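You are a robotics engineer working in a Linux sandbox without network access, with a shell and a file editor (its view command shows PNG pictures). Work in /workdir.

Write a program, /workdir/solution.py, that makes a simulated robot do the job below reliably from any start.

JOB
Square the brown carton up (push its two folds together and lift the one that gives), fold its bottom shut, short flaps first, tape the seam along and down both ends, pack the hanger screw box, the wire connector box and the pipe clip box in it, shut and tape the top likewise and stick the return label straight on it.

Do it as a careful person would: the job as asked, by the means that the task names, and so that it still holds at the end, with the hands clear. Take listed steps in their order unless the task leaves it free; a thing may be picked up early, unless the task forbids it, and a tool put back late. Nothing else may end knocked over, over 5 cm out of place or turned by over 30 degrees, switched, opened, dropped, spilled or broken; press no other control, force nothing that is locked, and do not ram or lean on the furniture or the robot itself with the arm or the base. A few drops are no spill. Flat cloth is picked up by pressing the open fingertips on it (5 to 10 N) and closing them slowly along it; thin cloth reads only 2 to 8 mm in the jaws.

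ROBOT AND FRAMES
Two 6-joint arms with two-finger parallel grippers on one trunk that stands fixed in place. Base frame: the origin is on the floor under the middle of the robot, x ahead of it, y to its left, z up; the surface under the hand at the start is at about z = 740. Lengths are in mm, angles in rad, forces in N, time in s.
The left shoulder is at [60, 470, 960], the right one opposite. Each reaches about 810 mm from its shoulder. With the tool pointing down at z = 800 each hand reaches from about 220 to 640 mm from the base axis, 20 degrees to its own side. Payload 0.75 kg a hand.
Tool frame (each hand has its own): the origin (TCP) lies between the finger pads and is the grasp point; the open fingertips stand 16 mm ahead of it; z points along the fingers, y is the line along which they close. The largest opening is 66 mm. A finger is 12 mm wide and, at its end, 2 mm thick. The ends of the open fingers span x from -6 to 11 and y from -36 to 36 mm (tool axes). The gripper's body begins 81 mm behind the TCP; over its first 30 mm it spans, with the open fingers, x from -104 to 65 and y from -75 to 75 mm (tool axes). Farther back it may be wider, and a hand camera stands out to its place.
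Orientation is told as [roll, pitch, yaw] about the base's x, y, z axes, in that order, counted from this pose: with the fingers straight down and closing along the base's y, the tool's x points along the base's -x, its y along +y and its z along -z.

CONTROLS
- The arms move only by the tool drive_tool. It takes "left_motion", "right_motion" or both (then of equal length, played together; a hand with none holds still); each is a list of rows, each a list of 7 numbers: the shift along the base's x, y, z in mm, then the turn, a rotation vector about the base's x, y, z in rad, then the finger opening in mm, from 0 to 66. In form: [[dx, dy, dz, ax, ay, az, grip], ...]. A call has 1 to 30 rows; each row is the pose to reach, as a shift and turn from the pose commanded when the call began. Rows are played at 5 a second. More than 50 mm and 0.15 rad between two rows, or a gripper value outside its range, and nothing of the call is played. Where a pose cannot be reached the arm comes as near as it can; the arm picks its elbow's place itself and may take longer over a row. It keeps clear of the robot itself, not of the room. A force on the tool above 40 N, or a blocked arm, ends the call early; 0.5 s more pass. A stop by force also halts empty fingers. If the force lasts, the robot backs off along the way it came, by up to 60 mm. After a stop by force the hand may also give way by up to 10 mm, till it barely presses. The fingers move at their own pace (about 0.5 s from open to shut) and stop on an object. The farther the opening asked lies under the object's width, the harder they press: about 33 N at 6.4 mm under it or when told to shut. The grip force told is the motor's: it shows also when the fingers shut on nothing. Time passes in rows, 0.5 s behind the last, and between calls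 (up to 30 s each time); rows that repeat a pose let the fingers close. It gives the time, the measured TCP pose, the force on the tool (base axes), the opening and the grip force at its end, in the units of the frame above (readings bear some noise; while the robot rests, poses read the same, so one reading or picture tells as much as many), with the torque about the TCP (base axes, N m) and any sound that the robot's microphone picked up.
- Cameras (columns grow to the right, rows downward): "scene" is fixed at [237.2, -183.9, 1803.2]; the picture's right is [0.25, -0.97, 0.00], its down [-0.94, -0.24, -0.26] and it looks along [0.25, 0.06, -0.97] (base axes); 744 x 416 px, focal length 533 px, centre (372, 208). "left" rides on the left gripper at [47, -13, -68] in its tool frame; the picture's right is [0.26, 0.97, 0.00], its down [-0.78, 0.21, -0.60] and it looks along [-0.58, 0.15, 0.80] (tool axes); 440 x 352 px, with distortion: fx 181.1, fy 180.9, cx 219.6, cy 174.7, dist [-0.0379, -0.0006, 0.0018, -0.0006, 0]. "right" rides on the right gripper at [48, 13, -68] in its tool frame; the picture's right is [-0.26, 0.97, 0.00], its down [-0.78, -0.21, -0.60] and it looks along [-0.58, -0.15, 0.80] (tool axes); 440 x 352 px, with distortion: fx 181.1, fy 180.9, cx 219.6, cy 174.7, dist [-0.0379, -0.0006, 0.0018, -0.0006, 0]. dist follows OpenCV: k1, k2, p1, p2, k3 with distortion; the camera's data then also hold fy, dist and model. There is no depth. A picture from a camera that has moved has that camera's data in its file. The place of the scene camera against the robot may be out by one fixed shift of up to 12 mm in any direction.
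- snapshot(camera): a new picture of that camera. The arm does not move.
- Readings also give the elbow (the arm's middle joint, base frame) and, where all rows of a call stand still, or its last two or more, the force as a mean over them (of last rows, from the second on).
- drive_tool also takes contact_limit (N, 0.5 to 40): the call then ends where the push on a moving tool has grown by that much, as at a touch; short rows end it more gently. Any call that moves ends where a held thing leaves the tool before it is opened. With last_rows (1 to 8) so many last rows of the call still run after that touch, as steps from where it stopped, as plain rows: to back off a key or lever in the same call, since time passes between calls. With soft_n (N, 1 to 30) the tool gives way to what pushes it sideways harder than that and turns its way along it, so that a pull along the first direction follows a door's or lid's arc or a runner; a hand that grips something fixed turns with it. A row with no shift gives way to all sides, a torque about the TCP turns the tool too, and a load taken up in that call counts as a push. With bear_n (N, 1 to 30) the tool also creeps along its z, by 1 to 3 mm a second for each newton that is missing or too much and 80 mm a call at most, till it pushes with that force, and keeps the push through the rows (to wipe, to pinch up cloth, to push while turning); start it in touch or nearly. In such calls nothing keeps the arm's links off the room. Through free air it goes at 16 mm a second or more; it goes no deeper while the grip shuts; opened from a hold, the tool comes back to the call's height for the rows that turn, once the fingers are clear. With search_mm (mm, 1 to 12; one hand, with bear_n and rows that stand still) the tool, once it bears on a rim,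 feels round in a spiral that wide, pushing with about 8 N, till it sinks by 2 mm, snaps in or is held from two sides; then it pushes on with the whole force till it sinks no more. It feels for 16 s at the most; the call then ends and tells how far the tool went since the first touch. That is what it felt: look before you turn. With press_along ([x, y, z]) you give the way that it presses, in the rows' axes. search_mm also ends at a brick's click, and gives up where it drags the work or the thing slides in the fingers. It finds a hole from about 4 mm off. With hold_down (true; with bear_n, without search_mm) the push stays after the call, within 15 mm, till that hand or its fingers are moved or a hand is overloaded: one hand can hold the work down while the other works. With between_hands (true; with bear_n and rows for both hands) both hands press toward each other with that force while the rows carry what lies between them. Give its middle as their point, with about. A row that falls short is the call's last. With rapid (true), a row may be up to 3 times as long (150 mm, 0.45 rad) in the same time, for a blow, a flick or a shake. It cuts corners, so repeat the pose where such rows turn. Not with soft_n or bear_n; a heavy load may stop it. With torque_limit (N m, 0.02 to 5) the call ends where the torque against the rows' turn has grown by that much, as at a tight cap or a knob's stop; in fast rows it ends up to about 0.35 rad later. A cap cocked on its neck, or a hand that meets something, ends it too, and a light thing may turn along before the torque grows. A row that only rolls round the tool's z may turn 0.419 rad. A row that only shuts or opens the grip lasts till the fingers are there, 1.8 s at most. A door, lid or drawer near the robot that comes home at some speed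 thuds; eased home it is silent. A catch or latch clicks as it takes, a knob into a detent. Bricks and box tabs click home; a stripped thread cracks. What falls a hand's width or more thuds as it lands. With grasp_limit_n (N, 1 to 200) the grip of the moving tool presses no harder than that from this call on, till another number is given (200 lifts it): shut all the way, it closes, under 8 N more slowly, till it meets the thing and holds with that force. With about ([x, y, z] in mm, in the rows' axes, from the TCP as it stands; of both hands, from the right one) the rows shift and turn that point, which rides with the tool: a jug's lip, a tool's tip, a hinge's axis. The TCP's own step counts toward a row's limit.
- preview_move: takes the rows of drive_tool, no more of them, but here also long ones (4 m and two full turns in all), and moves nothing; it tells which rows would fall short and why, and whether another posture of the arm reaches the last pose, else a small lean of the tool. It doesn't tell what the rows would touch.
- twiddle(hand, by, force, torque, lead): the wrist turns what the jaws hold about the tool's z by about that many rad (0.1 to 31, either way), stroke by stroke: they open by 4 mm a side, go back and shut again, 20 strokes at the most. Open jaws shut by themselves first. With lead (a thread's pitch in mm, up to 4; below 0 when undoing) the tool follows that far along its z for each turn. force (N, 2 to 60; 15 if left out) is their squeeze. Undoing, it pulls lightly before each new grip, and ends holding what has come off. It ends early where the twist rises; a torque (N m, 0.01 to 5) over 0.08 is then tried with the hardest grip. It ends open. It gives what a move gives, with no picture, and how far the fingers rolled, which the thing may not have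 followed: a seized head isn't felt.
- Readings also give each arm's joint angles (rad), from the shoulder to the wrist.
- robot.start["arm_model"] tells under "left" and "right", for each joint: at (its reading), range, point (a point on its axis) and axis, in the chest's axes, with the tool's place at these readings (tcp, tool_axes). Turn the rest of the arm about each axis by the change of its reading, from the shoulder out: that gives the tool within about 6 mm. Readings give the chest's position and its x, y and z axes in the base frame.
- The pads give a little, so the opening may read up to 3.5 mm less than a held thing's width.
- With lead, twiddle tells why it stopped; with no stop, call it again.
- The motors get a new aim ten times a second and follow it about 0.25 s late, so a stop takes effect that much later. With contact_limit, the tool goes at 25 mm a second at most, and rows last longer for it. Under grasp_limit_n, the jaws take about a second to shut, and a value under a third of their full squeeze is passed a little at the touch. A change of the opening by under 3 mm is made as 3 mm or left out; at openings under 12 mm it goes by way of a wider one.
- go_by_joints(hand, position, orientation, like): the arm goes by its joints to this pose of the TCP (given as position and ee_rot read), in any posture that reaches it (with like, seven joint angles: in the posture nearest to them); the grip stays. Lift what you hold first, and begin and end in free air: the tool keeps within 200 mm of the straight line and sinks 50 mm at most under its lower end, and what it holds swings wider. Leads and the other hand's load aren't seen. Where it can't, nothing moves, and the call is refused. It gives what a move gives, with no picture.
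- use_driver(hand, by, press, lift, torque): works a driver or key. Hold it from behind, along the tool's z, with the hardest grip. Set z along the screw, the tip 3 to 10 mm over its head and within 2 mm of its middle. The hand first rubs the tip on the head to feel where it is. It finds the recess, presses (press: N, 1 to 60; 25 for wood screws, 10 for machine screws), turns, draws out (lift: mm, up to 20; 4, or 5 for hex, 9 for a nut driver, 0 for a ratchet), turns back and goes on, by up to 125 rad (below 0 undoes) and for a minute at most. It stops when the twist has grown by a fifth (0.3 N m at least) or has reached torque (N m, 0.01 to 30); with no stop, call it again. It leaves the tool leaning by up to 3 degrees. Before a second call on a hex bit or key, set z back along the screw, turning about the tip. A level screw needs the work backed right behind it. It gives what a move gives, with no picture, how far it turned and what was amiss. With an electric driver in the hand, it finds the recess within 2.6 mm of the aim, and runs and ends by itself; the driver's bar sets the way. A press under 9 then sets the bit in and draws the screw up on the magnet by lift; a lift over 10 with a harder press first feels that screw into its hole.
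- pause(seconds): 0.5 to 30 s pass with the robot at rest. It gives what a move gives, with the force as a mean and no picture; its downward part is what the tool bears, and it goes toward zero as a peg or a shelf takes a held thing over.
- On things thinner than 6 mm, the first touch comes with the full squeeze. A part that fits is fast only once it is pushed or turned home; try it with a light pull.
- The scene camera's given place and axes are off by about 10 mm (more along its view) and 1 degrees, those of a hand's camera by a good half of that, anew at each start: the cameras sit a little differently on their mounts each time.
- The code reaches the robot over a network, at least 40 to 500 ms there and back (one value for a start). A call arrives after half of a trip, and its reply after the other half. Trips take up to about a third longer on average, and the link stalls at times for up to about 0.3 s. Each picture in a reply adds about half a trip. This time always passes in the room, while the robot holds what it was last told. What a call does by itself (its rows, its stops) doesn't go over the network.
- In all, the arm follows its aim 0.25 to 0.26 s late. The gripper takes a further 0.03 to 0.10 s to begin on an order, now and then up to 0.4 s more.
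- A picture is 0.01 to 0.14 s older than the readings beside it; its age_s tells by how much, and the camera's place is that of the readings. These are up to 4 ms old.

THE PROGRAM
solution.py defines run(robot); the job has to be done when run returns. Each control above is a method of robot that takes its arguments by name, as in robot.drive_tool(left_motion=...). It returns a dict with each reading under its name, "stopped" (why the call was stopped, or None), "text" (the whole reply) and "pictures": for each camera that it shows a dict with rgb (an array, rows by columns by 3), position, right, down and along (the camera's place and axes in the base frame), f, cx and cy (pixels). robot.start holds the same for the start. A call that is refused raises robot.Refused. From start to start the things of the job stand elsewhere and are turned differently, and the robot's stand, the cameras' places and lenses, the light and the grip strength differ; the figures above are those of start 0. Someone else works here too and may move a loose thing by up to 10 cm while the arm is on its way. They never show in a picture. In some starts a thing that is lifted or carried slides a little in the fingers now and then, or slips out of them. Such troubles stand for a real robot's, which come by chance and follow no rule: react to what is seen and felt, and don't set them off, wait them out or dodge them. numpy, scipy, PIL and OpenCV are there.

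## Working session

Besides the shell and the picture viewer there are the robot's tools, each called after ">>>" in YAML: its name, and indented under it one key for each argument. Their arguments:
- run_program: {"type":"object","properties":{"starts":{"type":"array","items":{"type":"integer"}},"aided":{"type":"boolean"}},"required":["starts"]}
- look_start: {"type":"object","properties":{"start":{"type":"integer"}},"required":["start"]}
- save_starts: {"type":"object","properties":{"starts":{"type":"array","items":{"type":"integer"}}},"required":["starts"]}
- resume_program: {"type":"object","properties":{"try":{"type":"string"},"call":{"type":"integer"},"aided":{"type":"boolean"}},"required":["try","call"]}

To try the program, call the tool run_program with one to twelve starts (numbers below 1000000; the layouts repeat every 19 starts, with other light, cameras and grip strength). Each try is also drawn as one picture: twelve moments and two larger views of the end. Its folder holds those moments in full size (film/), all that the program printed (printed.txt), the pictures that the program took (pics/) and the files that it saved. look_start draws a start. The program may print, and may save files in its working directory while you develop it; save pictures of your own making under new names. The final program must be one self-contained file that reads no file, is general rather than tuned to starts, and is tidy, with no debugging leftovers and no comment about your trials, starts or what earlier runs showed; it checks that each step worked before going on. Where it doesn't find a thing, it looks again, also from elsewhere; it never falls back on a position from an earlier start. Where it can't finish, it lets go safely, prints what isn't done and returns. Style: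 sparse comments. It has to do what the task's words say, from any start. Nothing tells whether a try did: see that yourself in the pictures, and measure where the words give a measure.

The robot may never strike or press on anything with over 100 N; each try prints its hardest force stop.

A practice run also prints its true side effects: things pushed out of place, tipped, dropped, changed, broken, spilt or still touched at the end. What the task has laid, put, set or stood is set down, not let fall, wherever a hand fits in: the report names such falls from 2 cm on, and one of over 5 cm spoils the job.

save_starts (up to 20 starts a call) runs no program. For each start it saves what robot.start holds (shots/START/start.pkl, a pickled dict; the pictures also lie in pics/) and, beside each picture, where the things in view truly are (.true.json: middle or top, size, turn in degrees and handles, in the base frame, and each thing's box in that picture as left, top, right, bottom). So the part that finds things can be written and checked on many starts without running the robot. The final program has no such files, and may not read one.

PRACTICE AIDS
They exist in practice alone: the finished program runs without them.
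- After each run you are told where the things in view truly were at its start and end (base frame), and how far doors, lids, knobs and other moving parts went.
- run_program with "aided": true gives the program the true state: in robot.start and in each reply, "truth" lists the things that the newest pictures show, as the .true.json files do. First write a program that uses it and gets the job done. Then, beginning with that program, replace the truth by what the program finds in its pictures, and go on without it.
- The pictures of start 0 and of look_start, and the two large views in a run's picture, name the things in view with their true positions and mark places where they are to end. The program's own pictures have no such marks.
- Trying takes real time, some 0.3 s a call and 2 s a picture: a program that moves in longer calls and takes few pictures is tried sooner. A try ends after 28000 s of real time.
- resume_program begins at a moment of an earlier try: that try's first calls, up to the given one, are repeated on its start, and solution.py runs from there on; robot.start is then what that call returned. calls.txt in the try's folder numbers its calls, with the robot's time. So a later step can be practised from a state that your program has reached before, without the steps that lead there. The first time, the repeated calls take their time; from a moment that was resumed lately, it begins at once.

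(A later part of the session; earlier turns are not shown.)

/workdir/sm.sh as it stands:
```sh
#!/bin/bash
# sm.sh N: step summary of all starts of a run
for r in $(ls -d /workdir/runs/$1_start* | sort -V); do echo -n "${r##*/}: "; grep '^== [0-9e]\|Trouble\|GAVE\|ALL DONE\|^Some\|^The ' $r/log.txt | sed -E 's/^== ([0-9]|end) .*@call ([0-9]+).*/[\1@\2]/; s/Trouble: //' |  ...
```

>>> run_program:
  starts: [88,89,90,91,92,93,94,95,96,97,98,99]
  aided: true

```text
start 88: the program ran to its end; ended at 1440 s after 813 calls; force stops 0; side effects: none; picture: runs/135_start88/film.png
truly, at the start (base frame, mm): hanger screw box middle [371.0, 75.0, 760.0], turned 83.0 degrees; brown carton inside top [493.0, -273.0, 828.0], turned -102.0 degrees; wire connector box middle [473.0, 34.0, 760.0], turned -37.0 degrees; pipe clip box middle [483.0, -72.0, 758.0], turned 103.0 degrees; return label middle [570.0, -20.0, 815.0], turned -90.0 degrees; brown carton back bottom flap middle [409.0, -428.0, 752.0], turned to 0.0 degrees (shut 90.0, open 0.0); brown carton back wall middle [500.0, -449.0, 752.0], turned to 178.0 degrees (shut 90.0, open 0.0); brown carton front bottom flap middle [445.0, -263.0, 742.0], turned to 0.0 degrees (shut 90.0, open 0.0); brown carton left bottom flap middle [457.0, -229.0, 749.0], turned to 0.0 degrees (shut 90.0, open 0.0); brown carton left wall middle [545.0, -249.0, 749.0], turned to 2.0 degrees (shut 90.0, open 0.0); brown carton back top flap middle [592.0, -469.0, 752.0], turned to 0.0 degrees (shut 90.0, open 0.0); brown carton front top flap middle [629.0, -303.0, 742.0], turned to 0.0 degrees (shut 90.0, open 0.0); brown carton left top flap middle [632.0, -268.0, 749.0], turned to 0.0 degrees (shut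 90.0, open 0.0); red tape gun middle [494.0, -696.0, 769.0], turned 10.0 degrees; label feeder middle [596.0, -20.0, 777.0], turned -90.0 degrees; leaflet middle [859.0, -350.0, 873.0], turned -90.0 degrees
truly, at the end (base frame, mm): brown carton middle [509.0, 208.0, 792.0], turned -78.0 degrees; brown carton inside top [424.0, 191.0, 748.0], turned -78.0 degrees; return label middle [384.0, 183.0, 845.0], turned 9.0 degrees; brown carton left top flap middle [407.0, 269.0, 835.0], turned to 95.7 degrees (shut 90.0, open 0.0); brown carton left wall middle [399.0, 311.0, 792.0], turned to 90.6 degrees (shut 90.0, open 0.0); brown carton back top flap middle [380.0, 184.0, 843.0], turned to 90.1 degrees (shut 90.0, open 0.0); brown carton front top flap middle [466.0, 200.0, 843.0], turned to 90.0 degrees (shut 90.0, open 0.0); brown carton back wall middle [338.0, 175.0, 792.0], turned to 89.4 degrees (shut 90.0, open 0.0); red tape gun middle [489.0, -701.0, 769.0], turned 11.0 degrees
truly, parts that move: brown carton back bottom flap turns from 90 (shut) to 0 (open) degrees: 0 at the start, -2.4 to 90.7 on the way, 90 at the end; brown carton back wall turns from 90 (shut) to 0 (open) degrees: 178 at the start, 45 to 178 on the way, 89.4 at the end; brown carton front bottom flap turns from 90 (shut) to 0 (open) degrees: 0 at the start, -2.6 to 90.6 on the way, 90 at the end; brown carton left bottom flap turns from 90 (shut) to 0 (open) degrees: 0 at the start, -0.1 to 162.6 on the way, 89.9 at the end; brown carton left wall turns from 90 (shut) to 0 (open) degrees: 2 at the start, 2 to 135 on the way, 90.6 at the end; brown carton back top flap turns from 90 (shut) to 0 (open) degrees: 0 at the start, -1.2 to 90.6 on the way, 90.1 at the end; brown carton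 front top flap turns from 90 (shut) to 0 (open) degrees: 0 at the start, -42 to 90.3 on the way, 90 at the end; brown carton left top flap turns from 90 (shut) to 0 (open) degrees: 0 at the start, -0.1 to 162.4 on the way, 95.7 at the end

start 89: the program ran to its end; ended at 1431 s after 830 calls; force stops 0; side effects: none; picture: runs/135_start89/film.png
truly, at the start (base frame, mm): brown carton middle [450.0, -238.0, 742.0], turned -85.0 degrees; hanger screw box middle [342.0, 116.0, 760.0], turned 77.0 degrees; brown carton inside top [406.0, -242.0, 828.0], turned -85.0 degrees; wire connector box middle [474.0, 124.0, 760.0], turned 95.0 degrees; pipe clip box middle [354.0, -37.0, 758.0], turned 9.0 degrees; return label middle [605.0, 19.0, 815.0], turned -66.0 degrees; brown carton left bottom flap middle [357.0, -211.0, 749.0], turned to 0.0 degrees (shut 90.0, open 0.0); brown carton left wall middle [447.0, -203.0, 749.0], turned to 2.0 degrees (shut 90.0, open 0.0); brown carton front bottom flap middle [357.0, -246.0, 742.0], turned to 0.0 degrees (shut 90.0, open 0.0); brown carton left top flap middle [536.0, -195.0, 749.0], turned to 0.0 degrees (shut 90.0, open 0.0); brown carton front top flap middle [543.0, -229.0, 742.0], turned to 0.0 degrees (shut 90.0, open 0.0); brown carton back bottom flap middle [372.0, -415.0, 752.0], turned to 0.0 degrees (shut 90.0, open 0.0); brown carton back wall middle [465.0, -407.0, 752.0], turned to 178.0 degrees (shut 90.0, open 0.0); brown carton back top flap middle [559.0, -399.0, 752.0], turned to 0.0 degrees (shut 90.0, open 0.0); label feeder middle [628.0, 29.0, 777.0], turned -66.0 degrees
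truly, at the end (base frame, mm): brown carton middle [556.0, 222.0, 792.0], turned -76.0 degrees; brown carton inside top [471.0, 201.0, 748.0], turned -76.0 degrees; return label middle [433.0, 183.0, 845.0], turned 12.0 degrees; brown carton left top flap middle [455.0, 274.0, 839.0], turned to 89.9 degrees (shut 90.0, open 0.0); brown carton left wall middle [442.0, 316.0, 792.0], turned to 87.8 degrees (shut 90.0, open 0.0); brown carton back top flap middle [431.0, 184.0, 843.0], turned to 90.1 degrees (shut 90.0, open 0.0); brown carton front top flap middle [514.0, 211.0, 843.0], turned to 90.0 degrees (shut 90.0, open 0.0); brown carton back wall middle [389.0, 173.0, 792.0], turned to 92.2 degrees (shut 90.0, open 0.0); red tape gun middle [525.0, -693.0, 769.0], turned 4.0 degrees
truly, parts that move: brown carton left bottom flap turns from 90 (shut) to 0 (open) degrees: 0 at the start, -0.2 to 163.3 on the way, 89.7 at the end; brown carton left wall turns from 90 (shut) to 0 (open) degrees: 2 at the start, 2 to 135 on the way, 87.8 at the end; brown carton front bottom flap turns from 90 (shut) to 0 (open) degrees: 0 at the start, 0 to 90.4 on the way, 90 at the end; brown carton left top flap turns from 90 (shut) to 0 (open) degrees: 0 at the start, -1.6 to 130.2 on the way, 89.9 at the end; brown carton front top flap turns from 90 (shut) to 0 (open) degrees: 0 at the start, -39 to 90.3 on the way, 90 at the end; brown carton back bottom flap turns from 90 (shut) to 0 (open) degrees: 0 at the start, 0 to 90.3 on the way, 90 at the end; brown carton back wall turns from 90 (shut) to 0 (open) degrees: 178 at the start, 45 to 178 on the way, 92.2 at the end; brown carton back top flap turns from 90 (shut) to 0 (open) degrees: 0 at the start, -0.8 to 90.3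 on the way, 90.1 at the end

start 90: the program ran to its end; ended at 1540 s after 866 calls; force stops 1, the hardest at 40 N; side effects: none; picture: runs/135_start90/film.png
truly, at the start (base frame, mm): brown carton middle [449.0, -262.0, 742.0], turned -104.0 degrees; hanger screw box middle [351.0, 96.0, 760.0], turned -93.0 degrees; brown carton inside top [406.0, -251.0, 828.0], turned -104.0 degrees; wire connector box middle [475.0, 209.0, 760.0], turned 83.0 degrees; pipe clip box middle [372.0, -27.0, 758.0], turned -175.0 degrees; return label middle [509.0, -2.0, 815.0], turned -59.0 degrees; label feeder middle [531.0, 11.0, 777.0], turned -59.0 degrees; brown carton back wall middle [406.0, -426.0, 752.0], turned to 178.0 degrees (shut 90.0, open 0.0); brown carton back bottom flap middle [315.0, -403.0, 752.0], turned to 0.0 degrees (shut 90.0, open 0.0); brown carton front bottom flap middle [358.0, -238.0, 742.0], turned to 0.0 degrees (shut 90.0, open 0.0); brown carton left wall middle [457.0, -228.0, 749.0], turned to 2.0 degrees (shut 90.0, open 0.0); brown carton left bottom flap middle [370.0, -205.0, 749.0], turned to 0.0 degrees (shut 90.0, open 0.0); brown carton back top flap middle [497.0, -450.0, 752.0], turned to 0.0 degrees (shut 90.0, open 0.0); brown carton front top flap middle [540.0, -285.0, 742.0], turned to 0.0 degrees (shut 90.0, open 0.0); brown carton left top flap middle [545.0, -250.0, 749.0], turned to 0.0 degrees (shut 90.0, open 0.0)
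truly, at the end (base frame, mm): brown carton middle [448.0, 170.0, 792.0], turned -88.0 degrees; brown carton inside top [361.0, 166.0, 748.0], turned -88.0 degrees; return label middle [321.0, 156.0, 845.0], turned 1.0 degrees; brown carton left top flap middle [359.0, 242.0, 839.0], turned to 89.9 degrees (shut 90.0, open 0.0); brown carton left wall middle [356.0, 285.0, 792.0], turned to 87.7 degrees (shut 90.0, open 0.0); brown carton back top flap middle [318.0, 158.0, 843.0], turned to 90.1 degrees (shut 90.0, open 0.0); red tape gun middle [482.0, -648.0, 769.0], turned 0.0 degrees; brown carton front top flap middle [404.0, 168.0, 843.0], turned to 90.1 degrees (shut 90.0, open 0.0); brown carton back wall middle [274.0, 156.0, 792.0], turned to 92.3 degrees (shut 90.0, open 0.0)
truly, parts that move: brown carton back wall turns from 90 (shut) to 0 (open) degrees: 178 at the start, 45 to 178 on the way, 92.3 at the end; brown carton back bottom flap turns from 90 (shut) to 0 (open) degrees: 0 at the start, -1.8 to 90.8 on the way, 90 at the end; brown carton front bottom flap turns from 90 (shut) to 0 (open) degrees: 0 at the start, -1.5 to 90.6 on the way, 90 at the end; brown carton left wall turns from 90 (shut) to 0 (open) degrees: 2 at the start, 2 to 135 on the way, 87.7 at the end; brown carton left bottom flap turns from 90 (shut) to 0 (open) degrees: 0 at the start, -0.1 to 161.3 on the way, 89.8 at the end; brown carton back top flap turns from 90 (shut) to 0 (open) degrees: 0 at the start, -2.6 to 90.3 on the way, 90.1 at the end; brown carton front top flap turns from 90 (shut) to 0 (open) degrees: 0 at the start, -47.1 to 90.3 on the way, 90.1 at the end; brown carton left top flap turns from 90 (shut) to 0 (open) degrees: 0 at the start, -1.8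 to 130.1 on the way, 89.9 at the end

start 91: the program ran to its end; ended at 1967 s after 1085 calls; force stops 0; side effects: none; picture: runs/135_start91/film.png
truly, at the start (base frame, mm): brown carton middle [418.0, -254.0, 742.0], turned -66.0 degrees; hanger screw box middle [344.0, 67.0, 760.0], turned -82.0 degrees; brown carton inside top [377.0, -272.0, 828.0], turned -66.0 degrees; wire connector box middle [493.0, 138.0, 760.0], turned 22.0 degrees; pipe clip box middle [452.0, -35.0, 758.0], turned -3.0 degrees; return label middle [641.0, -62.0, 815.0], turned -112.0 degrees; brown carton left bottom flap middle [322.0, -259.0, 749.0], turned to 0.0 degrees (shut 90.0, open 0.0); brown carton left wall middle [404.0, -222.0, 749.0], turned to 2.0 degrees (shut 90.0, open 0.0); brown carton front bottom flap middle [333.0, -292.0, 742.0], turned to 0.0 degrees (shut 90.0, open 0.0); brown carton left top flap middle [486.0, -185.0, 749.0], turned to 0.0 degrees (shut 90.0, open 0.0); brown carton front top flap middle [504.0, -215.0, 742.0], turned to 0.0 degrees (shut 90.0, open 0.0); brown carton back bottom flap middle [402.0, -447.0, 752.0], turned to 0.0 degrees (shut 90.0, open 0.0); brown carton back wall middle [488.0, -409.0, 752.0], turned to 178.0 degrees (shut 90.0, open 0.0); label feeder middle [665.0, -71.0, 777.0], turned -112.0 degrees; brown carton back top flap middle [573.0, -370.0, 752.0], turned to 0.0 degrees (shut 90.0, open 0.0)
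truly, at the end (base frame, mm): brown carton middle [560.0, -197.0, 792.0], turned -105.0 degrees; return label middle [325.0, -133.0, 740.0], turned -6.0 degrees; brown carton right wall middle [444.0, -294.0, 792.0], turned to 88.0 degrees (shut 90.0, open 0.0); red tape gun middle [545.0, -626.0, 769.0], turned 29.0 degrees; brown carton right top flap middle [454.0, -252.0, 839.0], turned to 89.8 degrees (shut 90.0, open 0.0)
truly, parts that move: brown carton left bottom flap turns from 90 (shut) to 0 (open) degrees: 0 at the start, -0.1 to 162.7 on the way, 89.7 at the end; brown carton left wall turns from 90 (shut) to 0 (open) degrees: 2 at the start, 2 to 135 on the way, 88 at the end; brown carton front bottom flap turns from 90 (shut) to 0 (open) degrees: 0 at the start, -1.5 to 90.4 on the way, 90 at the end; brown carton left top flap turns from 90 (shut) to 0 (open) degrees: 0 at the start, -0.2 to 162.1 on the way, 97.6 at the end; brown carton front top flap turns from 90 (shut) to 0 (open) degrees: 0 at the start, -32.8 to 90.3 on the way, 90 at the end; brown carton back bottom flap turns from 90 (shut) to 0 (open) degrees: 0 at the start, -1.6 to 90.4 on the way, 90 at the end; brown carton back wall turns from 90 (shut) to 0 (open) degrees: 178 at the start, 45 to 178 on the way, 92 at the end; brown carton back top flap turns from 90 (shut) to 0 (open) degrees: 0 at the start, -2.2 to 90.5 on the way, 90 at the end

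start 92: the program ran to its end; ended at 1520 s after 779 calls; force stops 0; side effects: none; picture: runs/135_start92/film.png
truly, at the start (base frame, mm): brown carton middle [420.0, -265.0, 742.0], turned -90.0 degrees; hanger screw box middle [275.0, -30.0, 760.0], turned 95.0 degrees; brown carton inside top [375.0, -265.0, 828.0], turned -90.0 degrees; wire connector box middle [435.0, 76.0, 760.0], turned -72.0 degrees; pipe clip box middle [405.0, -83.0, 758.0], turned -132.0 degrees; return label middle [520.0, -20.0, 815.0], turned -90.0 degrees; brown carton back bottom flap middle [326.0, -435.0, 752.0], turned to 0.0 degrees (shut 90.0, open 0.0); brown carton back wall middle [420.0, -435.0, 752.0], turned to 178.0 degrees (shut 90.0, open 0.0); brown carton front bottom flap middle [326.0, -265.0, 742.0], turned to 0.0 degrees (shut 90.0, open 0.0); brown carton left bottom flap middle [330.0, -230.0, 749.0], turned to 0.0 degrees (shut 90.0, open 0.0); brown carton left wall middle [420.0, -230.0, 749.0], turned to 2.0 degrees (shut 90.0, open 0.0); brown carton back top flap middle [514.0, -435.0, 752.0], turned to 0.0 degrees (shut 90.0, open 0.0); label feeder middle [546.0, -20.0, 777.0], turned -90.0 degrees; brown carton front top flap middle [514.0, -265.0, 742.0], turned to 0.0 degrees (shut 90.0, open 0.0); brown carton left top flap middle [510.0, -230.0, 749.0], turned to 0.0 degrees (shut 90.0, open 0.0); red tape gun middle [444.0, -696.0, 769.0], turned 10.0 degrees
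truly, at the end (base frame, mm): brown carton middle [450.0, -253.0, 792.0], turned -96.0 degrees; return label middle [320.0, -238.0, 845.0], turned 175.0 degrees; brown carton right top flap middle [354.0, -324.0, 839.0], turned to 90.0 degrees (shut 90.0, open 0.0); brown carton right wall middle [351.0, -367.0, 792.0], turned to 88.4 degrees (shut 90.0, open 0.0); red tape gun middle [443.0, -697.0, 769.0], turned 11.0 degrees; brown carton back top flap middle [320.0, -243.0, 843.0], turned to 90.2 degrees (shut 90.0, open 0.0); brown carton front top flap middle [407.0, -248.0, 843.0], turned to 90.1 degrees (shut 90.0, open 0.0); brown carton back wall middle [277.0, -238.0, 792.0], turned to 91.6 degrees (shut 90.0, open 0.0)
truly, parts that move: brown carton back bottom flap turns from 90 (shut) to 0 (open) degrees: 0 at the start, 0 to 90.4 on the way, 90 at the end; brown carton back wall turns from 90 (shut) to 0 (open) degrees: 178 at the start, 45 to 178 on the way, 91.6 at the end; brown carton front bottom flap turns from 90 (shut) to 0 (open) degrees: 0 at the start, 0 to 90.4 on the way, 90 at the end; brown carton left bottom flap turns from 90 (shut) to 0 (open) degrees: 0 at the start, -0.1 to 162.7 on the way, 89.8 at the end; brown carton left wall turns from 90 (shut) to 0 (open) degrees: 2 at the start, 2 to 135 on the way, 88.4 at the end; brown carton back top flap turns from 90 (shut) to 0 (open) degrees: 0 at the start, -0.8 to 90.5 on the way, 90.2 at the end; brown carton front top flap turns from 90 (shut) to 0 (open) degrees: 0 at the start, -45.2 to 90.3 on the way, 90.1 at the end; brown carton left top flap turns from 90 (shut) to 0 (open) degrees: 0 at the start, -0.2 to 162.6 on the way, 96.8 at the end

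start 93: the program ran to its end; ended at 1392 s after 773 calls; force stops 5, the hardest at 51 N; side effects: rt screws on the floor; picture: runs/135_start93/film.png
truly, at the start (base frame, mm): brown carton middle [511.0, -266.0, 742.0], turned -81.0 degrees; hanger screw box middle [329.0, -19.0, 760.0], turned 95.0 degrees; brown carton inside top [466.0, -273.0, 828.0], turned -81.0 degrees; wire connector box middle [490.0, 113.0, 760.0], turned 65.0 degrees; pipe clip box middle [444.0, -80.0, 758.0], turned -81.0 degrees; return label middle [570.0, -20.0, 815.0], turned -90.0 degrees; brown carton left bottom flap middle [416.0, -245.0, 749.0], turned to 0.0 degrees (shut 90.0, open 0.0); label feeder middle [596.0, -20.0, 777.0], turned -90.0 degrees; brown carton front bottom flap middle [418.0, -280.0, 742.0], turned to 0.0 degrees (shut 90.0, open 0.0); brown carton left wall middle [505.0, -231.0, 749.0], turned to 2.0 degrees (shut 90.0, open 0.0); brown carton back bottom flap middle [443.0, -448.0, 752.0], turned to 0.0 degrees (shut 90.0, open 0.0); brown carton left top flap middle [594.0, -218.0, 749.0], turned to 0.0 degrees (shut 90.0, open 0.0); brown carton front top flap middle [603.0, -252.0, 742.0], turned to 0.0 degrees (shut 90.0, open 0.0); brown carton back wall middle [536.0, -434.0, 752.0], turned to 178.0 degrees (shut 90.0, open 0.0)
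truly, at the end (base frame, mm): brown carton middle [536.0, 351.0, 792.0], turned -42.0 degrees; hanger screw box middle [269.0, 648.0, 27.0], turned -62.0 degrees; brown carton inside top [478.0, 287.0, 748.0], turned -42.0 degrees; wire connector box middle [481.0, 297.0, 766.0], turned 137.0 degrees; pipe clip box middle [524.0, 300.0, 802.0], turned -138.0 degrees; return label middle [598.0, -65.0, 814.0], turned -28.0 degrees; brown carton left top flap middle [411.0, 349.0, 872.0], turned to 39.7 degrees (shut 90.0, open 0.0); brown carton left wall middle [390.0, 367.0, 792.0], turned to 88.1 degrees (shut 90.0, open 0.0); brown carton front top flap middle [546.0, 361.0, 884.0], turned to -18.4 degrees (shut 90.0, open 0.0); brown carton back top flap middle [422.0, 218.0, 886.0], turned to -1.2 degrees (shut 90.0, open 0.0); brown carton left bottom flap middle [423.0, 339.0, 745.0], turned to 89.8 degrees (shut 90.0, open 0.0); brown carton back wall middle [423.0, 219.0, 792.0], turned to 91.9 degrees (shut 90.0, open 0.0); red tape gun middle [486.0, -699.0, 769.0], turned 12.0 degrees; brown carton front bottom flap middle [507.0, 319.0, 742.0], turned to 90.0 degrees (shut 90.0, open 0.0); brown carton right top flap middle [568.0, 204.0, 882.0], turned to 3.6 degrees (shut 90.0, open 0.0)
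truly, parts that move: brown carton left bottom flap turns from 90 (shut) to 0 (open) degrees: 0 at the start, -0.2 to 162.5 on the way, 89.8 at the end; brown carton front bottom flap turns from 90 (shut) to 0 (open) degrees: 0 at the start, -0.4 to 90.4 on the way, 90 at the end; brown carton left wall turns from 90 (shut) to 0 (open) degrees: 2 at the start, 2 to 135 on the way, 88.1 at the end; brown carton back bottom flap turns from 90 (shut) to 0 (open) degrees: 0 at the start, 0 to 90.4 on the way, 90 at the end; brown carton left top flap turns from 90 (shut) to 0 (open) degrees: 0 at the start, -2.4 to 75 on the way, 39.7 at the end; brown carton front top flap turns from 90 (shut) to 0 (open) degrees: 0 at the start, -39.3 to 12.5 on the way, -18.4 at the end; brown carton back wall turns from 90 (shut) to 0 (open) degrees: 178 at the start, 45 to 178 on the way, 91.9 at the end; brown carton back top flap turns from 90 (shut) to 0 (open) degrees: 0 at the start, -2.3 to 11.3 on the way, -1.2 at the end

start 94: the program ran to its end; ended at 1714 s after 946 calls; force stops 0; side effects: none; picture: runs/135_start94/film.png
truly, at the start (base frame, mm): hanger screw box middle [390.0, 158.0, 760.0], turned 5.0 degrees; brown carton inside top [475.0, -165.0, 828.0], turned -90.0 degrees; wire connector box middle [500.0, 140.0, 760.0], turned -94.0 degrees; pipe clip box middle [460.0, 22.0, 758.0], turned -2.0 degrees; return label middle [620.0, 80.0, 815.0], turned -90.0 degrees; brown carton left bottom flap middle [430.0, -130.0, 749.0], turned to 0.0 degrees (shut 90.0, open 0.0); brown carton front bottom flap middle [426.0, -165.0, 742.0], turned to 0.0 degrees (shut 90.0, open 0.0); brown carton left wall middle [520.0, -130.0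, 749.0], turned to 2.0 degrees (shut 90.0, open 0.0); brown carton back bottom flap middle [426.0, -335.0, 752.0], turned to 0.0 degrees (shut 90.0, open 0.0); brown carton back wall middle [520.0, -335.0, 752.0], turned to 178.0 degrees (shut 90.0, open 0.0); brown carton left top flap middle [610.0, -130.0, 749.0], turned to 0.0 degrees (shut 90.0, open 0.0); brown carton front top flap middle [614.0, -165.0, 742.0], turned to 0.0 degrees (shut 90.0, open 0.0); brown carton back top flap middle [614.0, -335.0, 752.0], turned to 0.0 degrees (shut 90.0, open 0.0); label feeder middle [646.0, 80.0, 777.0], turned -90.0 degrees
truly, at the end (base frame, mm): brown carton middle [514.0, -156.0, 792.0], turned -90.0 degrees; return label middle [385.0, -149.0, 845.0], turned 178.0 degrees; red tape gun middle [544.0, -599.0, 769.0], turned 12.0 degrees; brown carton right wall middle [426.0, -274.0, 792.0], turned to 92.1 degrees (shut 90.0, open 0.0)
truly, parts that move: brown carton left bottom flap turns from 90 (shut) to 0 (open) degrees: 0 at the start, -0.3 to 163 on the way, 89.8 at the end; brown carton front bottom flap turns from 90 (shut) to 0 (open) degrees: 0 at the start, -0.3 to 90.4 on the way, 90 at the end; brown carton left wall turns from 90 (shut) to 0 (open) degrees: 2 at the start, 2 to 135 on the way, 92.1 at the end; brown carton back bottom flap turns from 90 (shut) to 0 (open) degrees: 0 at the start, 0 to 90.4 on the way, 90 at the end; brown carton back wall turns from 90 (shut) to 0 (open) degrees: 178 at the start, 45 to 178 on the way, 87.9 at the end; brown carton left top flap turns from 90 (shut) to 0 (open) degrees: 0 at the start, -0.8 to 162.8 on the way, 96.3 at the end; brown carton front top flap turns from 90 (shut) to 0 (open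) degrees: 0 at the start, -37.1 to 90.3 on the way, 90.1 at the end; brown carton back top flap turns from 90 (shut) to 0 (open) degrees: 0 at the start, -1.6 to 90.4 on the way, 90.2 at the end

start 95: the program ran to its end; ended at 1572 s after 816 calls; force stops 0; side effects: none; picture: runs/135_start95/film.png
truly, at the start (base frame, mm): hanger screw box middle [381.0, 138.0, 760.0], turned -74.0 degrees; brown carton inside top [468.0, -283.0, 828.0], turned -90.0 degrees; wire connector box middle [427.0, -35.0, 760.0], turned -73.0 degrees; pipe clip box middle [330.0, -58.0, 758.0], turned -64.0 degrees; return label middle [630.0, -71.0, 815.0], turned -107.0 degrees; brown carton front bottom flap middle [419.0, -283.0, 742.0], turned to 0.0 degrees (shut 90.0, open 0.0); brown carton left bottom flap middle [423.0, -248.0, 749.0], turned to 0.0 degrees (shut 90.0, open 0.0); brown carton back bottom flap middle [419.0, -453.0, 752.0], turned to 0.0 degrees (shut 90.0, open 0.0); brown carton left wall middle [513.0, -248.0, 749.0], turned to 2.0 degrees (shut 90.0, open 0.0); brown carton back wall middle [513.0, -453.0, 752.0], turned to 178.0 degrees (shut 90.0, open 0.0); brown carton left top flap middle [603.0, -248.0, 749.0], turned to 0.0 degrees (shut 90.0, open 0.0); brown carton front top flap middle [607.0, -283.0, 742.0], turned to 0.0 degrees (shut 90.0, open 0.0); brown carton back top flap middle [606.0, -453.0, 752.0], turned to 0.0 degrees (shut 90.0, open 0.0); label feeder middle [655.0, -78.0, 777.0], turned -107.0 degrees
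truly, at the end (base frame, mm): brown carton middle [476.0, 165.0, 792.0], turned -89.0 degrees; brown carton inside top [389.0, 164.0, 748.0], turned -89.0 degrees; return label middle [349.0, 164.0, 845.0], turned 1.0 degrees; brown carton left top flap middle [388.0, 243.0, 834.0], turned to 97.1 degrees (shut 90.0, open 0.0); brown carton left wall middle [388.0, 286.0, 792.0], turned to 90.5 degrees (shut 90.0, open 0.0); brown carton back top flap middle [345.0, 165.0, 843.0], turned to 90.2 degrees (shut 90.0, open 0.0); brown carton front top flap middle [433.0, 164.0, 843.0], turned to 90.1 degrees (shut 90.0, open 0.0); brown carton back wall middle [302.0, 164.0, 792.0], turned to 89.5 degrees (shut 90.0, open 0.0); red tape gun middle [522.0, -694.0, 769.0], turned 9.0 degrees
truly, parts that move: brown carton front bottom flap turns from 90 (shut) to 0 (open) degrees: 0 at the start, 0 to 90.6 on the way, 90 at the end; brown carton left bottom flap turns from 90 (shut) to 0 (open) degrees: 0 at the start, -0.1 to 162.8 on the way, 89.7 at the end; brown carton back bottom flap turns from 90 (shut) to 0 (open) degrees: 0 at the start, 0 to 90.7 on the way, 90 at the end; brown carton left wall turns from 90 (shut) to 0 (open) degrees: 2 at the start, 2 to 135 on the way, 90.5 at the end; brown carton back wall turns from 90 (shut) to 0 (open) degrees: 178 at the start, 45 to 178 on the way, 89.5 at the end; brown carton left top flap turns from 90 (shut) to 0 (open) degrees: 0 at the start, -0.1 to 162.7 on the way, 97.1 at the end; brown carton front top flap turns from 90 (shut) to 0 (open) degrees: 0 at the start, -42.7 to 90.3 on the way, 90.1 at the end; brown carton back top flap turns from 90 (shut) to 0 (open) degrees: 0 at the start, -1.8 to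 90.7 on the way, 90.2 at the end

start 96: the program ran to its end; ended at 1088 s after 649 calls; force stops 0; side effects: none; picture: runs/135_start96/film.png
truly, at the start (base frame, mm): hanger screw box middle [340.0, 88.0, 760.0], turned 122.0 degrees; brown carton inside top [413.0, -145.0, 828.0], turned -105.0 degrees; wire connector box middle [513.0, 235.0, 760.0], turned -6.0 degrees; pipe clip box middle [499.0, 111.0, 758.0], turned -128.0 degrees; return label middle [615.0, 89.0, 815.0], turned -76.0 degrees; brown carton left bottom flap middle [378.0, -99.0, 749.0], turned to 0.0 degrees (shut 90.0, open 0.0); brown carton front bottom flap middle [366.0, -132.0, 742.0], turned to 0.0 degrees (shut 90.0, open 0.0); brown carton left wall middle [465.0, -122.0, 749.0], turned to 2.0 degrees (shut 90.0, open 0.0); brown carton back bottom flap middle [322.0, -296.0, 752.0], turned to 0.0 degrees (shut 90.0, open 0.0); brown carton back wall middle [413.0, -320.0, 752.0], turned to 178.0 degrees (shut 90.0, open 0.0); brown carton left top flap middle [552.0, -145.0, 749.0], turned to 0.0 degrees (shut 90.0, open 0.0); brown carton front top flap middle [547.0, -180.0, 742.0], turned to 0.0 degrees (shut 90.0, open 0.0); brown carton back top flap middle [504.0, -344.0, 752.0], turned to 0.0 degrees (shut 90.0, open 0.0); label feeder middle [640.0, 95.0, 777.0], turned -76.0 degrees
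truly, at the end (base frame, mm): brown carton middle [305.0, -8.0, 876.0], turned -90.0 degrees; hanger screw box middle [583.0, 331.0, 760.0], turned -179.0 degrees; brown carton inside top [391.0, -7.0, 921.0], turned -90.0 degrees; wire connector box middle [513.0, 235.0, 760.0], turned -6.0 degrees; pipe clip box middle [465.0, 377.0, 758.0], turned 1.0 degrees; return label middle [615.0, 89.0, 815.0], turned -76.0 degrees; brown carton left wall middle [391.0, 112.0, 876.0], turned to 88.2 degrees (shut 90.0, open 0.0); brown carton left bottom flap middle [390.0, 69.0, 921.0], turned to 92.5 degrees (shut 90.0, open 0.0)
truly, parts that move: brown carton left bottom flap turns from 90 (shut) to 0 (open) degrees: 0 at the start, -0.1 to 162.8 on the way, 92.5 at the end; brown carton front bottom flap turns from 90 (shut) to 0 (open) degrees: 0 at the start, -0.5 to 90.4 on the way, 90.3 at the end; brown carton left wall turns from 90 (shut) to 0 (open) degrees: 2 at the start, 2 to 135 on the way, 88.2 at the end; brown carton back bottom flap turns from 90 (shut) to 0 (open) degrees: 0 at the start, 0 to 90.5 on the way, 90.4 at the end; brown carton back wall turns from 90 (shut) to 0 (open) degrees: 178 at the start, 45 to 178 on the way, 91.8 at the end; brown carton left top flap turns from 90 (shut) to 0 (open) degrees: 0 at the start, -0.1 to 0 on the way, -0.1 at the end; brown carton front top flap turns from 90 (shut) to 0 (open) degrees: 0 at the start, -2.3 to 9.5 on the way, 1 at the end; brown carton back top flap turns from 90 (shut) to 0 (open) degrees: 0 at the start, -0.4 to 9.9 on the way, 1.4 at the end

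start 97: the program ran to its end; ended at 1634 s after 1052 calls; force stops 1, the hardest at 40 N; side effects: none; picture: runs/135_start97/film.png
truly, at the start (base frame, mm): brown carton middle [447.0, -212.0, 742.0], turned -95.0 degrees; hanger screw box middle [294.0, -19.0, 760.0], turned 108.0 degrees; brown carton inside top [402.0, -208.0, 828.0], turned -95.0 degrees; wire connector box middle [452.0, 189.0, 760.0], turned 29.0 degrees; pipe clip box middle [400.0, 38.0, 758.0], turned -53.0 degrees; return label middle [582.0, 50.0, 815.0], turned -126.0 degrees; brown carton back wall middle [432.0, -381.0, 752.0], turned to 178.0 degrees (shut 90.0, open 0.0); brown carton back top flap middle [526.0, -389.0, 752.0], turned to 0.0 degrees (shut 90.0, open 0.0); brown carton back bottom flap middle [339.0, -373.0, 752.0], turned to 0.0 degrees (shut 90.0, open 0.0); brown carton left wall middle [450.0, -177.0, 749.0], turned to 2.0 degrees (shut 90.0, open 0.0); brown carton front top flap middle [540.0, -220.0, 742.0], turned to 0.0 degrees (shut 90.0, open 0.0); brown carton front bottom flap middle [353.0, -204.0, 742.0], turned to 0.0 degrees (shut 90.0, open 0.0); brown carton left top flap middle [539.0, -184.0, 749.0], turned to 0.0 degrees (shut 90.0, open 0.0); brown carton left bottom flap middle [360.0, -169.0, 749.0], turned to 0.0 degrees (shut 90.0, open 0.0); label feeder middle [603.0, 35.0, 777.0], turned -126.0 degrees; red tape gun middle [515.0, -616.0, 769.0], turned 20.0 degrees
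truly, at the end (base frame, mm): brown carton middle [462.0, 42.0, 792.0], turned -81.0 degrees; return label middle [582.0, 50.0, 815.0], turned -126.0 degrees; red tape gun middle [511.0, -615.0, 769.0], turned 22.0 degrees; brown carton left wall middle [356.0, 149.0, 792.0], turned to 90.5 degrees (shut 90.0, open 0.0); brown carton left top flap middle [363.0, 106.0, 834.0], turned to 96.5 degrees (shut 90.0, open 0.0)
truly, parts that move: brown carton back wall turns from 90 (shut) to 0 (open) degrees: 178 at the start, 45 to 178 on the way, 89.5 at the end; brown carton back top flap turns from 90 (shut) to 0 (open) degrees: 0 at the start, -1.8 to 90.6 on the way, 90.3 at the end; brown carton back bottom flap turns from 90 (shut) to 0 (open) degrees: 0 at the start, -0.5 to 90.8 on the way, 90 at the end; brown carton left wall turns from 90 (shut) to 0 (open) degrees: 2 at the start, 2 to 135 on the way, 90.5 at the end; brown carton front top flap turns from 90 (shut) to 0 (open) degrees: 0 at the start, -43.9 to 90.3 on the way, 90.3 at the end; brown carton front bottom flap turns from 90 (shut) to 0 (open) degrees: 0 at the start, -0.5 to 90.6 on the way, 90 at the end; brown carton left top flap turns from 90 (shut) to 0 (open) degrees: 0 at the start, 0 to 162.5 on the way, 96.5 at the end; brown carton left bottom flap turns from 90 (shut) to 0 (open) degrees: 0 at the start, 0 to 162.7 on the way, 89.7 at the end

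start 98: the program ran to its end; ended at 1431 s after 776 calls; force stops 0; side effects: none; picture: runs/135_start98/film.png
truly, at the start (base frame, mm): hanger screw box middle [370.0, 111.0, 760.0], turned -33.0 degrees; brown carton inside top [516.0, -328.0, 828.0], turned -84.0 degrees; wire connector box middle [438.0, -18.0, 760.0], turned 97.0 degrees; pipe clip box middle [411.0, -131.0, 758.0], turned -9.0 degrees; return label middle [615.0, -61.0, 815.0], turned -94.0 degrees; brown carton front bottom flap middle [467.0, -333.0, 742.0], turned to 0.0 degrees (shut 90.0, open 0.0); brown carton left bottom flap middle [467.0, -297.0, 749.0], turned to 0.0 degrees (shut 90.0, open 0.0); brown carton back bottom flap middle [484.0, -502.0, 752.0], turned to 0.0 degrees (shut 90.0, open 0.0); label feeder middle [641.0, -63.0, 777.0], turned -94.0 degrees; brown carton left wall middle [557.0, -288.0, 749.0], turned to 2.0 degrees (shut 90.0, open 0.0); brown carton back wall middle [577.0, -492.0, 752.0], turned to 178.0 degrees (shut 90.0, open 0.0); brown carton left top flap middle [646.0, -279.0, 749.0], turned to 0.0 degrees (shut 90.0, open 0.0); brown carton front top flap middle [654.0, -314.0, 742.0], turned to 0.0 degrees (shut 90.0, open 0.0); brown carton back top flap middle [671.0, -483.0, 752.0], turned to 0.0 degrees (shut 90.0, open 0.0)
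truly, at the end (base frame, mm): brown carton middle [479.0, 6.0, 792.0], turned -91.0 degrees; hanger screw box middle [395.0, -39.0, 807.0], turned -90.0 degrees; pipe clip box middle [397.0, 24.0, 764.0], turned 89.0 degrees; return label middle [615.0, -61.0, 815.0], turned -94.0 degrees
truly, parts that move: brown carton front bottom flap turns from 90 (shut) to 0 (open) degrees: 0 at the start, 0 to 90.4 on the way, 90 at the end; brown carton left bottom flap turns from 90 (shut) to 0 (open) degrees: 0 at the start, -0.1 to 162.9 on the way, 89.8 at the end; brown carton back bottom flap turns from 90 (shut) to 0 (open) degrees: 0 at the start, 0 to 90.4 on the way, 90 at the end; brown carton left wall turns from 90 (shut) to 0 (open) degrees: 2 at the start, 2 to 131.4 on the way, 87.8 at the end; brown carton back wall turns from 90 (shut) to 0 (open) degrees: 178 at the start, 48.6 to 178 on the way, 92.2 at the end; brown carton left top flap turns from 90 (shut) to 0 (open) degrees: 0 at the start, -1.8 to 130.1 on the way, 90 at the end; brown carton front top flap turns from 90 (shut) to 0 (open) degrees: 0 at the start, -32.9 to 90.3 on the way, 53.3 at the end; brown carton back top flap turns from 90 (shut) to 0 (open) degrees: 0 at the start, -2 to 90.3 on the way, 53 at the end

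start 99: the program ran to its end; ended at 1784 s after 1047 calls; force stops 0; side effects: none; picture: runs/135_start99/film.png
truly, at the start (base frame, mm): hanger screw box middle [348.0, 64.0, 760.0], turned 90.0 degrees; brown carton inside top [408.0, -372.0, 828.0], turned -93.0 degrees; wire connector box middle [610.0, -177.0, 760.0], turned 15.0 degrees; pipe clip box middle [464.0, -52.0, 758.0], turned -113.0 degrees; return label middle [587.0, -34.0, 815.0], turned -81.0 degrees; brown carton left bottom flap middle [364.0, -335.0, 749.0], turned to 0.0 degrees (shut 90.0, open 0.0); brown carton left wall middle [454.0, -340.0, 749.0], turned to 2.0 degrees (shut 90.0, open 0.0); brown carton front bottom flap middle [358.0, -369.0, 742.0], turned to 0.0 degrees (shut 90.0, open 0.0); brown carton left top flap middle [544.0, -345.0, 749.0], turned to 0.0 degrees (shut 90.0, open 0.0); brown carton front top flap middle [546.0, -381.0, 742.0], turned to 0.0 degrees (shut 90.0, open 0.0); brown carton back bottom flap middle [348.0, -539.0, 752.0], turned to 0.0 degrees (shut 90.0, open 0.0); brown carton back wall middle [442.0, -545.0, 752.0], turned to 178.0 degrees (shut 90.0, open 0.0); brown carton back top flap middle [536.0, -550.0, 752.0], turned to 0.0 degrees (shut 90.0, open 0.0); label feeder middle [612.0, -30.0, 777.0], turned -81.0 degrees
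truly, at the end (base frame, mm): brown carton middle [495.0, 177.0, 792.0], turned -88.0 degrees; brown carton inside top [408.0, 173.0, 748.0], turned -88.0 degrees; return label middle [368.0, 166.0, 845.0], turned 3.0 degrees; brown carton left top flap middle [406.0, 249.0, 835.0], turned to 95.7 degrees (shut 90.0, open 0.0); brown carton left wall middle [403.0, 292.0, 792.0], turned to 88.1 degrees (shut 90.0, open 0.0); brown carton back top flap middle [364.0, 166.0, 843.0], turned to 90.2 degrees (shut 90.0, open 0.0); brown carton front top flap middle [451.0, 175.0, 843.0], turned to 90.1 degrees (shut 90.0, open 0.0); brown carton back wall middle [321.0, 164.0, 792.0], turned to 91.9 degrees (shut 90.0, open 0.0)
truly, parts that move: brown carton left bottom flap turns from 90 (shut) to 0 (open) degrees: 0 at the start, -0.4 to 163 on the way, 89.7 at the end; brown carton left wall turns from 90 (shut) to 0 (open) degrees: 2 at the start, 2 to 135 on the way, 88.1 at the end; brown carton front bottom flap turns from 90 (shut) to 0 (open) degrees: 0 at the start, 0 to 90.4 on the way, 90 at the end; brown carton left top flap turns from 90 (shut) to 0 (open) degrees: 0 at the start, -0.4 to 162.7 on the way, 95.7 at the end; brown carton front top flap turns from 90 (shut) to 0 (open) degrees: 0 at the start, -30.3 to 90.3 on the way, 90.1 at the end; brown carton back bottom flap turns from 90 (shut) to 0 (open) degrees: 0 at the start, 0 to 90.4 on the way, 90 at the end; brown carton back wall turns from 90 (shut) to 0 (open) degrees: 178 at the start, 45 to 178 on the way, 91.9 at the end; brown carton back top flap turns from 90 (shut) to 0 (open) degrees: 0 at the start, -1.8 to 90.5 on the way, 90.2 at the end
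```

```bash
cd /workdir && ./sm.sh 135 900
```

```text
135_start88: [0@0] [1@105] [2@189] [3@388] [4@408] [5@430] [6@449] [7@470] [8@491] [9@688] ALL DONE [end@813] 

135_start89: [0@0] [1@81] [2@181] [3@385] [4@405] [5@427] [6@445] [7@493] [8@512] [9@711] ALL DONE [end@830] 

135_start90: [0@0] [1@81] [2@209] [3@412] [4@432] [5@469] [6@489] [7@511] [8@532] some of the seam is bare. [9@763] ALL DONE [end@866] 

135_start91: [0@0] [1@74] [2@158] [3@360] [4@381] [5@403] [6@442] [7@464] [8@485] some of the seam is bare. some of the seam is bare. some of the seam is bare. Some of the seam may still be bare. [9@918] the label is not on the carton. an arm was stopped on its way. an arm was stopped on its way. an arm was stopped on its way. an arm was stopped on its way. an arm was stopped on its way. GAVE UP [end@1085] 

135_start92: [0@0] [1@122] [2@192] [3@393] [4@413] [5@435] [6@456] [7@478] [8@502] [9@700] ALL DONE [end@779] 

135_start93: [0@0] [1@72] [2@155] some of the seam is bare. some of the seam is bare. [3@602] [4@622] [5@644] the wire connector box does not go down. The wire connector box has slipped into the carton. [6@698] the pipe clip box does not go down. the carton is not where it stood. the carton is not where it stood. the carton is not where it stood. the carton is not where it stood. the carton is not where it stood. GAVE UP [end@773] 

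135_start94: [0@0] [1@89] [2@161] some of the seam is bare. [3@548] [4@571] [5@593] [6@614] [7@636] [8@656] [9@862] ALL DONE [end@946] 

135_start95: [0@0] [1@84] [2@154] [3@357] [4@377] [5@399] [6@419] [7@441] [8@462] some of the seam is bare. [9@736] ALL DONE [end@816] 

135_start96: [0@0] [1@74] [2@156] some of the seam is bare. some of the seam is bare. the tape gun slipped from the fingers. a long flap stands up. the tape does not hold the flaps. a long flap stands up. GAVE UP [end@649] 

135_start97: [0@0] [1@97] [2@218] [3@422] [4@442] [5@464] [6@485] [7@507] [8@528] the tape gun could not be handed over. the tape gun could not be handed over. the tape gun could not be handed over. the tape gun could not be handed over. the tape gun could not be handed over. the tape gun could not be handed over. GAVE UP the tape gun could not be handed over. [end@1052] 

135_start98: [0@0] [1@113] [2@186] an arm was stopped on its way. [3@383] [4@403] [5@425] [6@446] [7@468] [8@489] the tape gun is not to be seen. the tape gun is not to be seen. the tape gun is not to be seen. the tape gun is not to be seen. the tape gun is not to be seen. the tape gun is not to be seen. GAVE UP [end@776] 

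135_start99: [0@0] [1@106] [2@208] [3@419] [4@439] [5@461] [6@482] [7@502] [8@523] some of the seam is bare. some of the seam is bare. some of the seam is bare. [9@967] ALL DONE [end@1047] 
```

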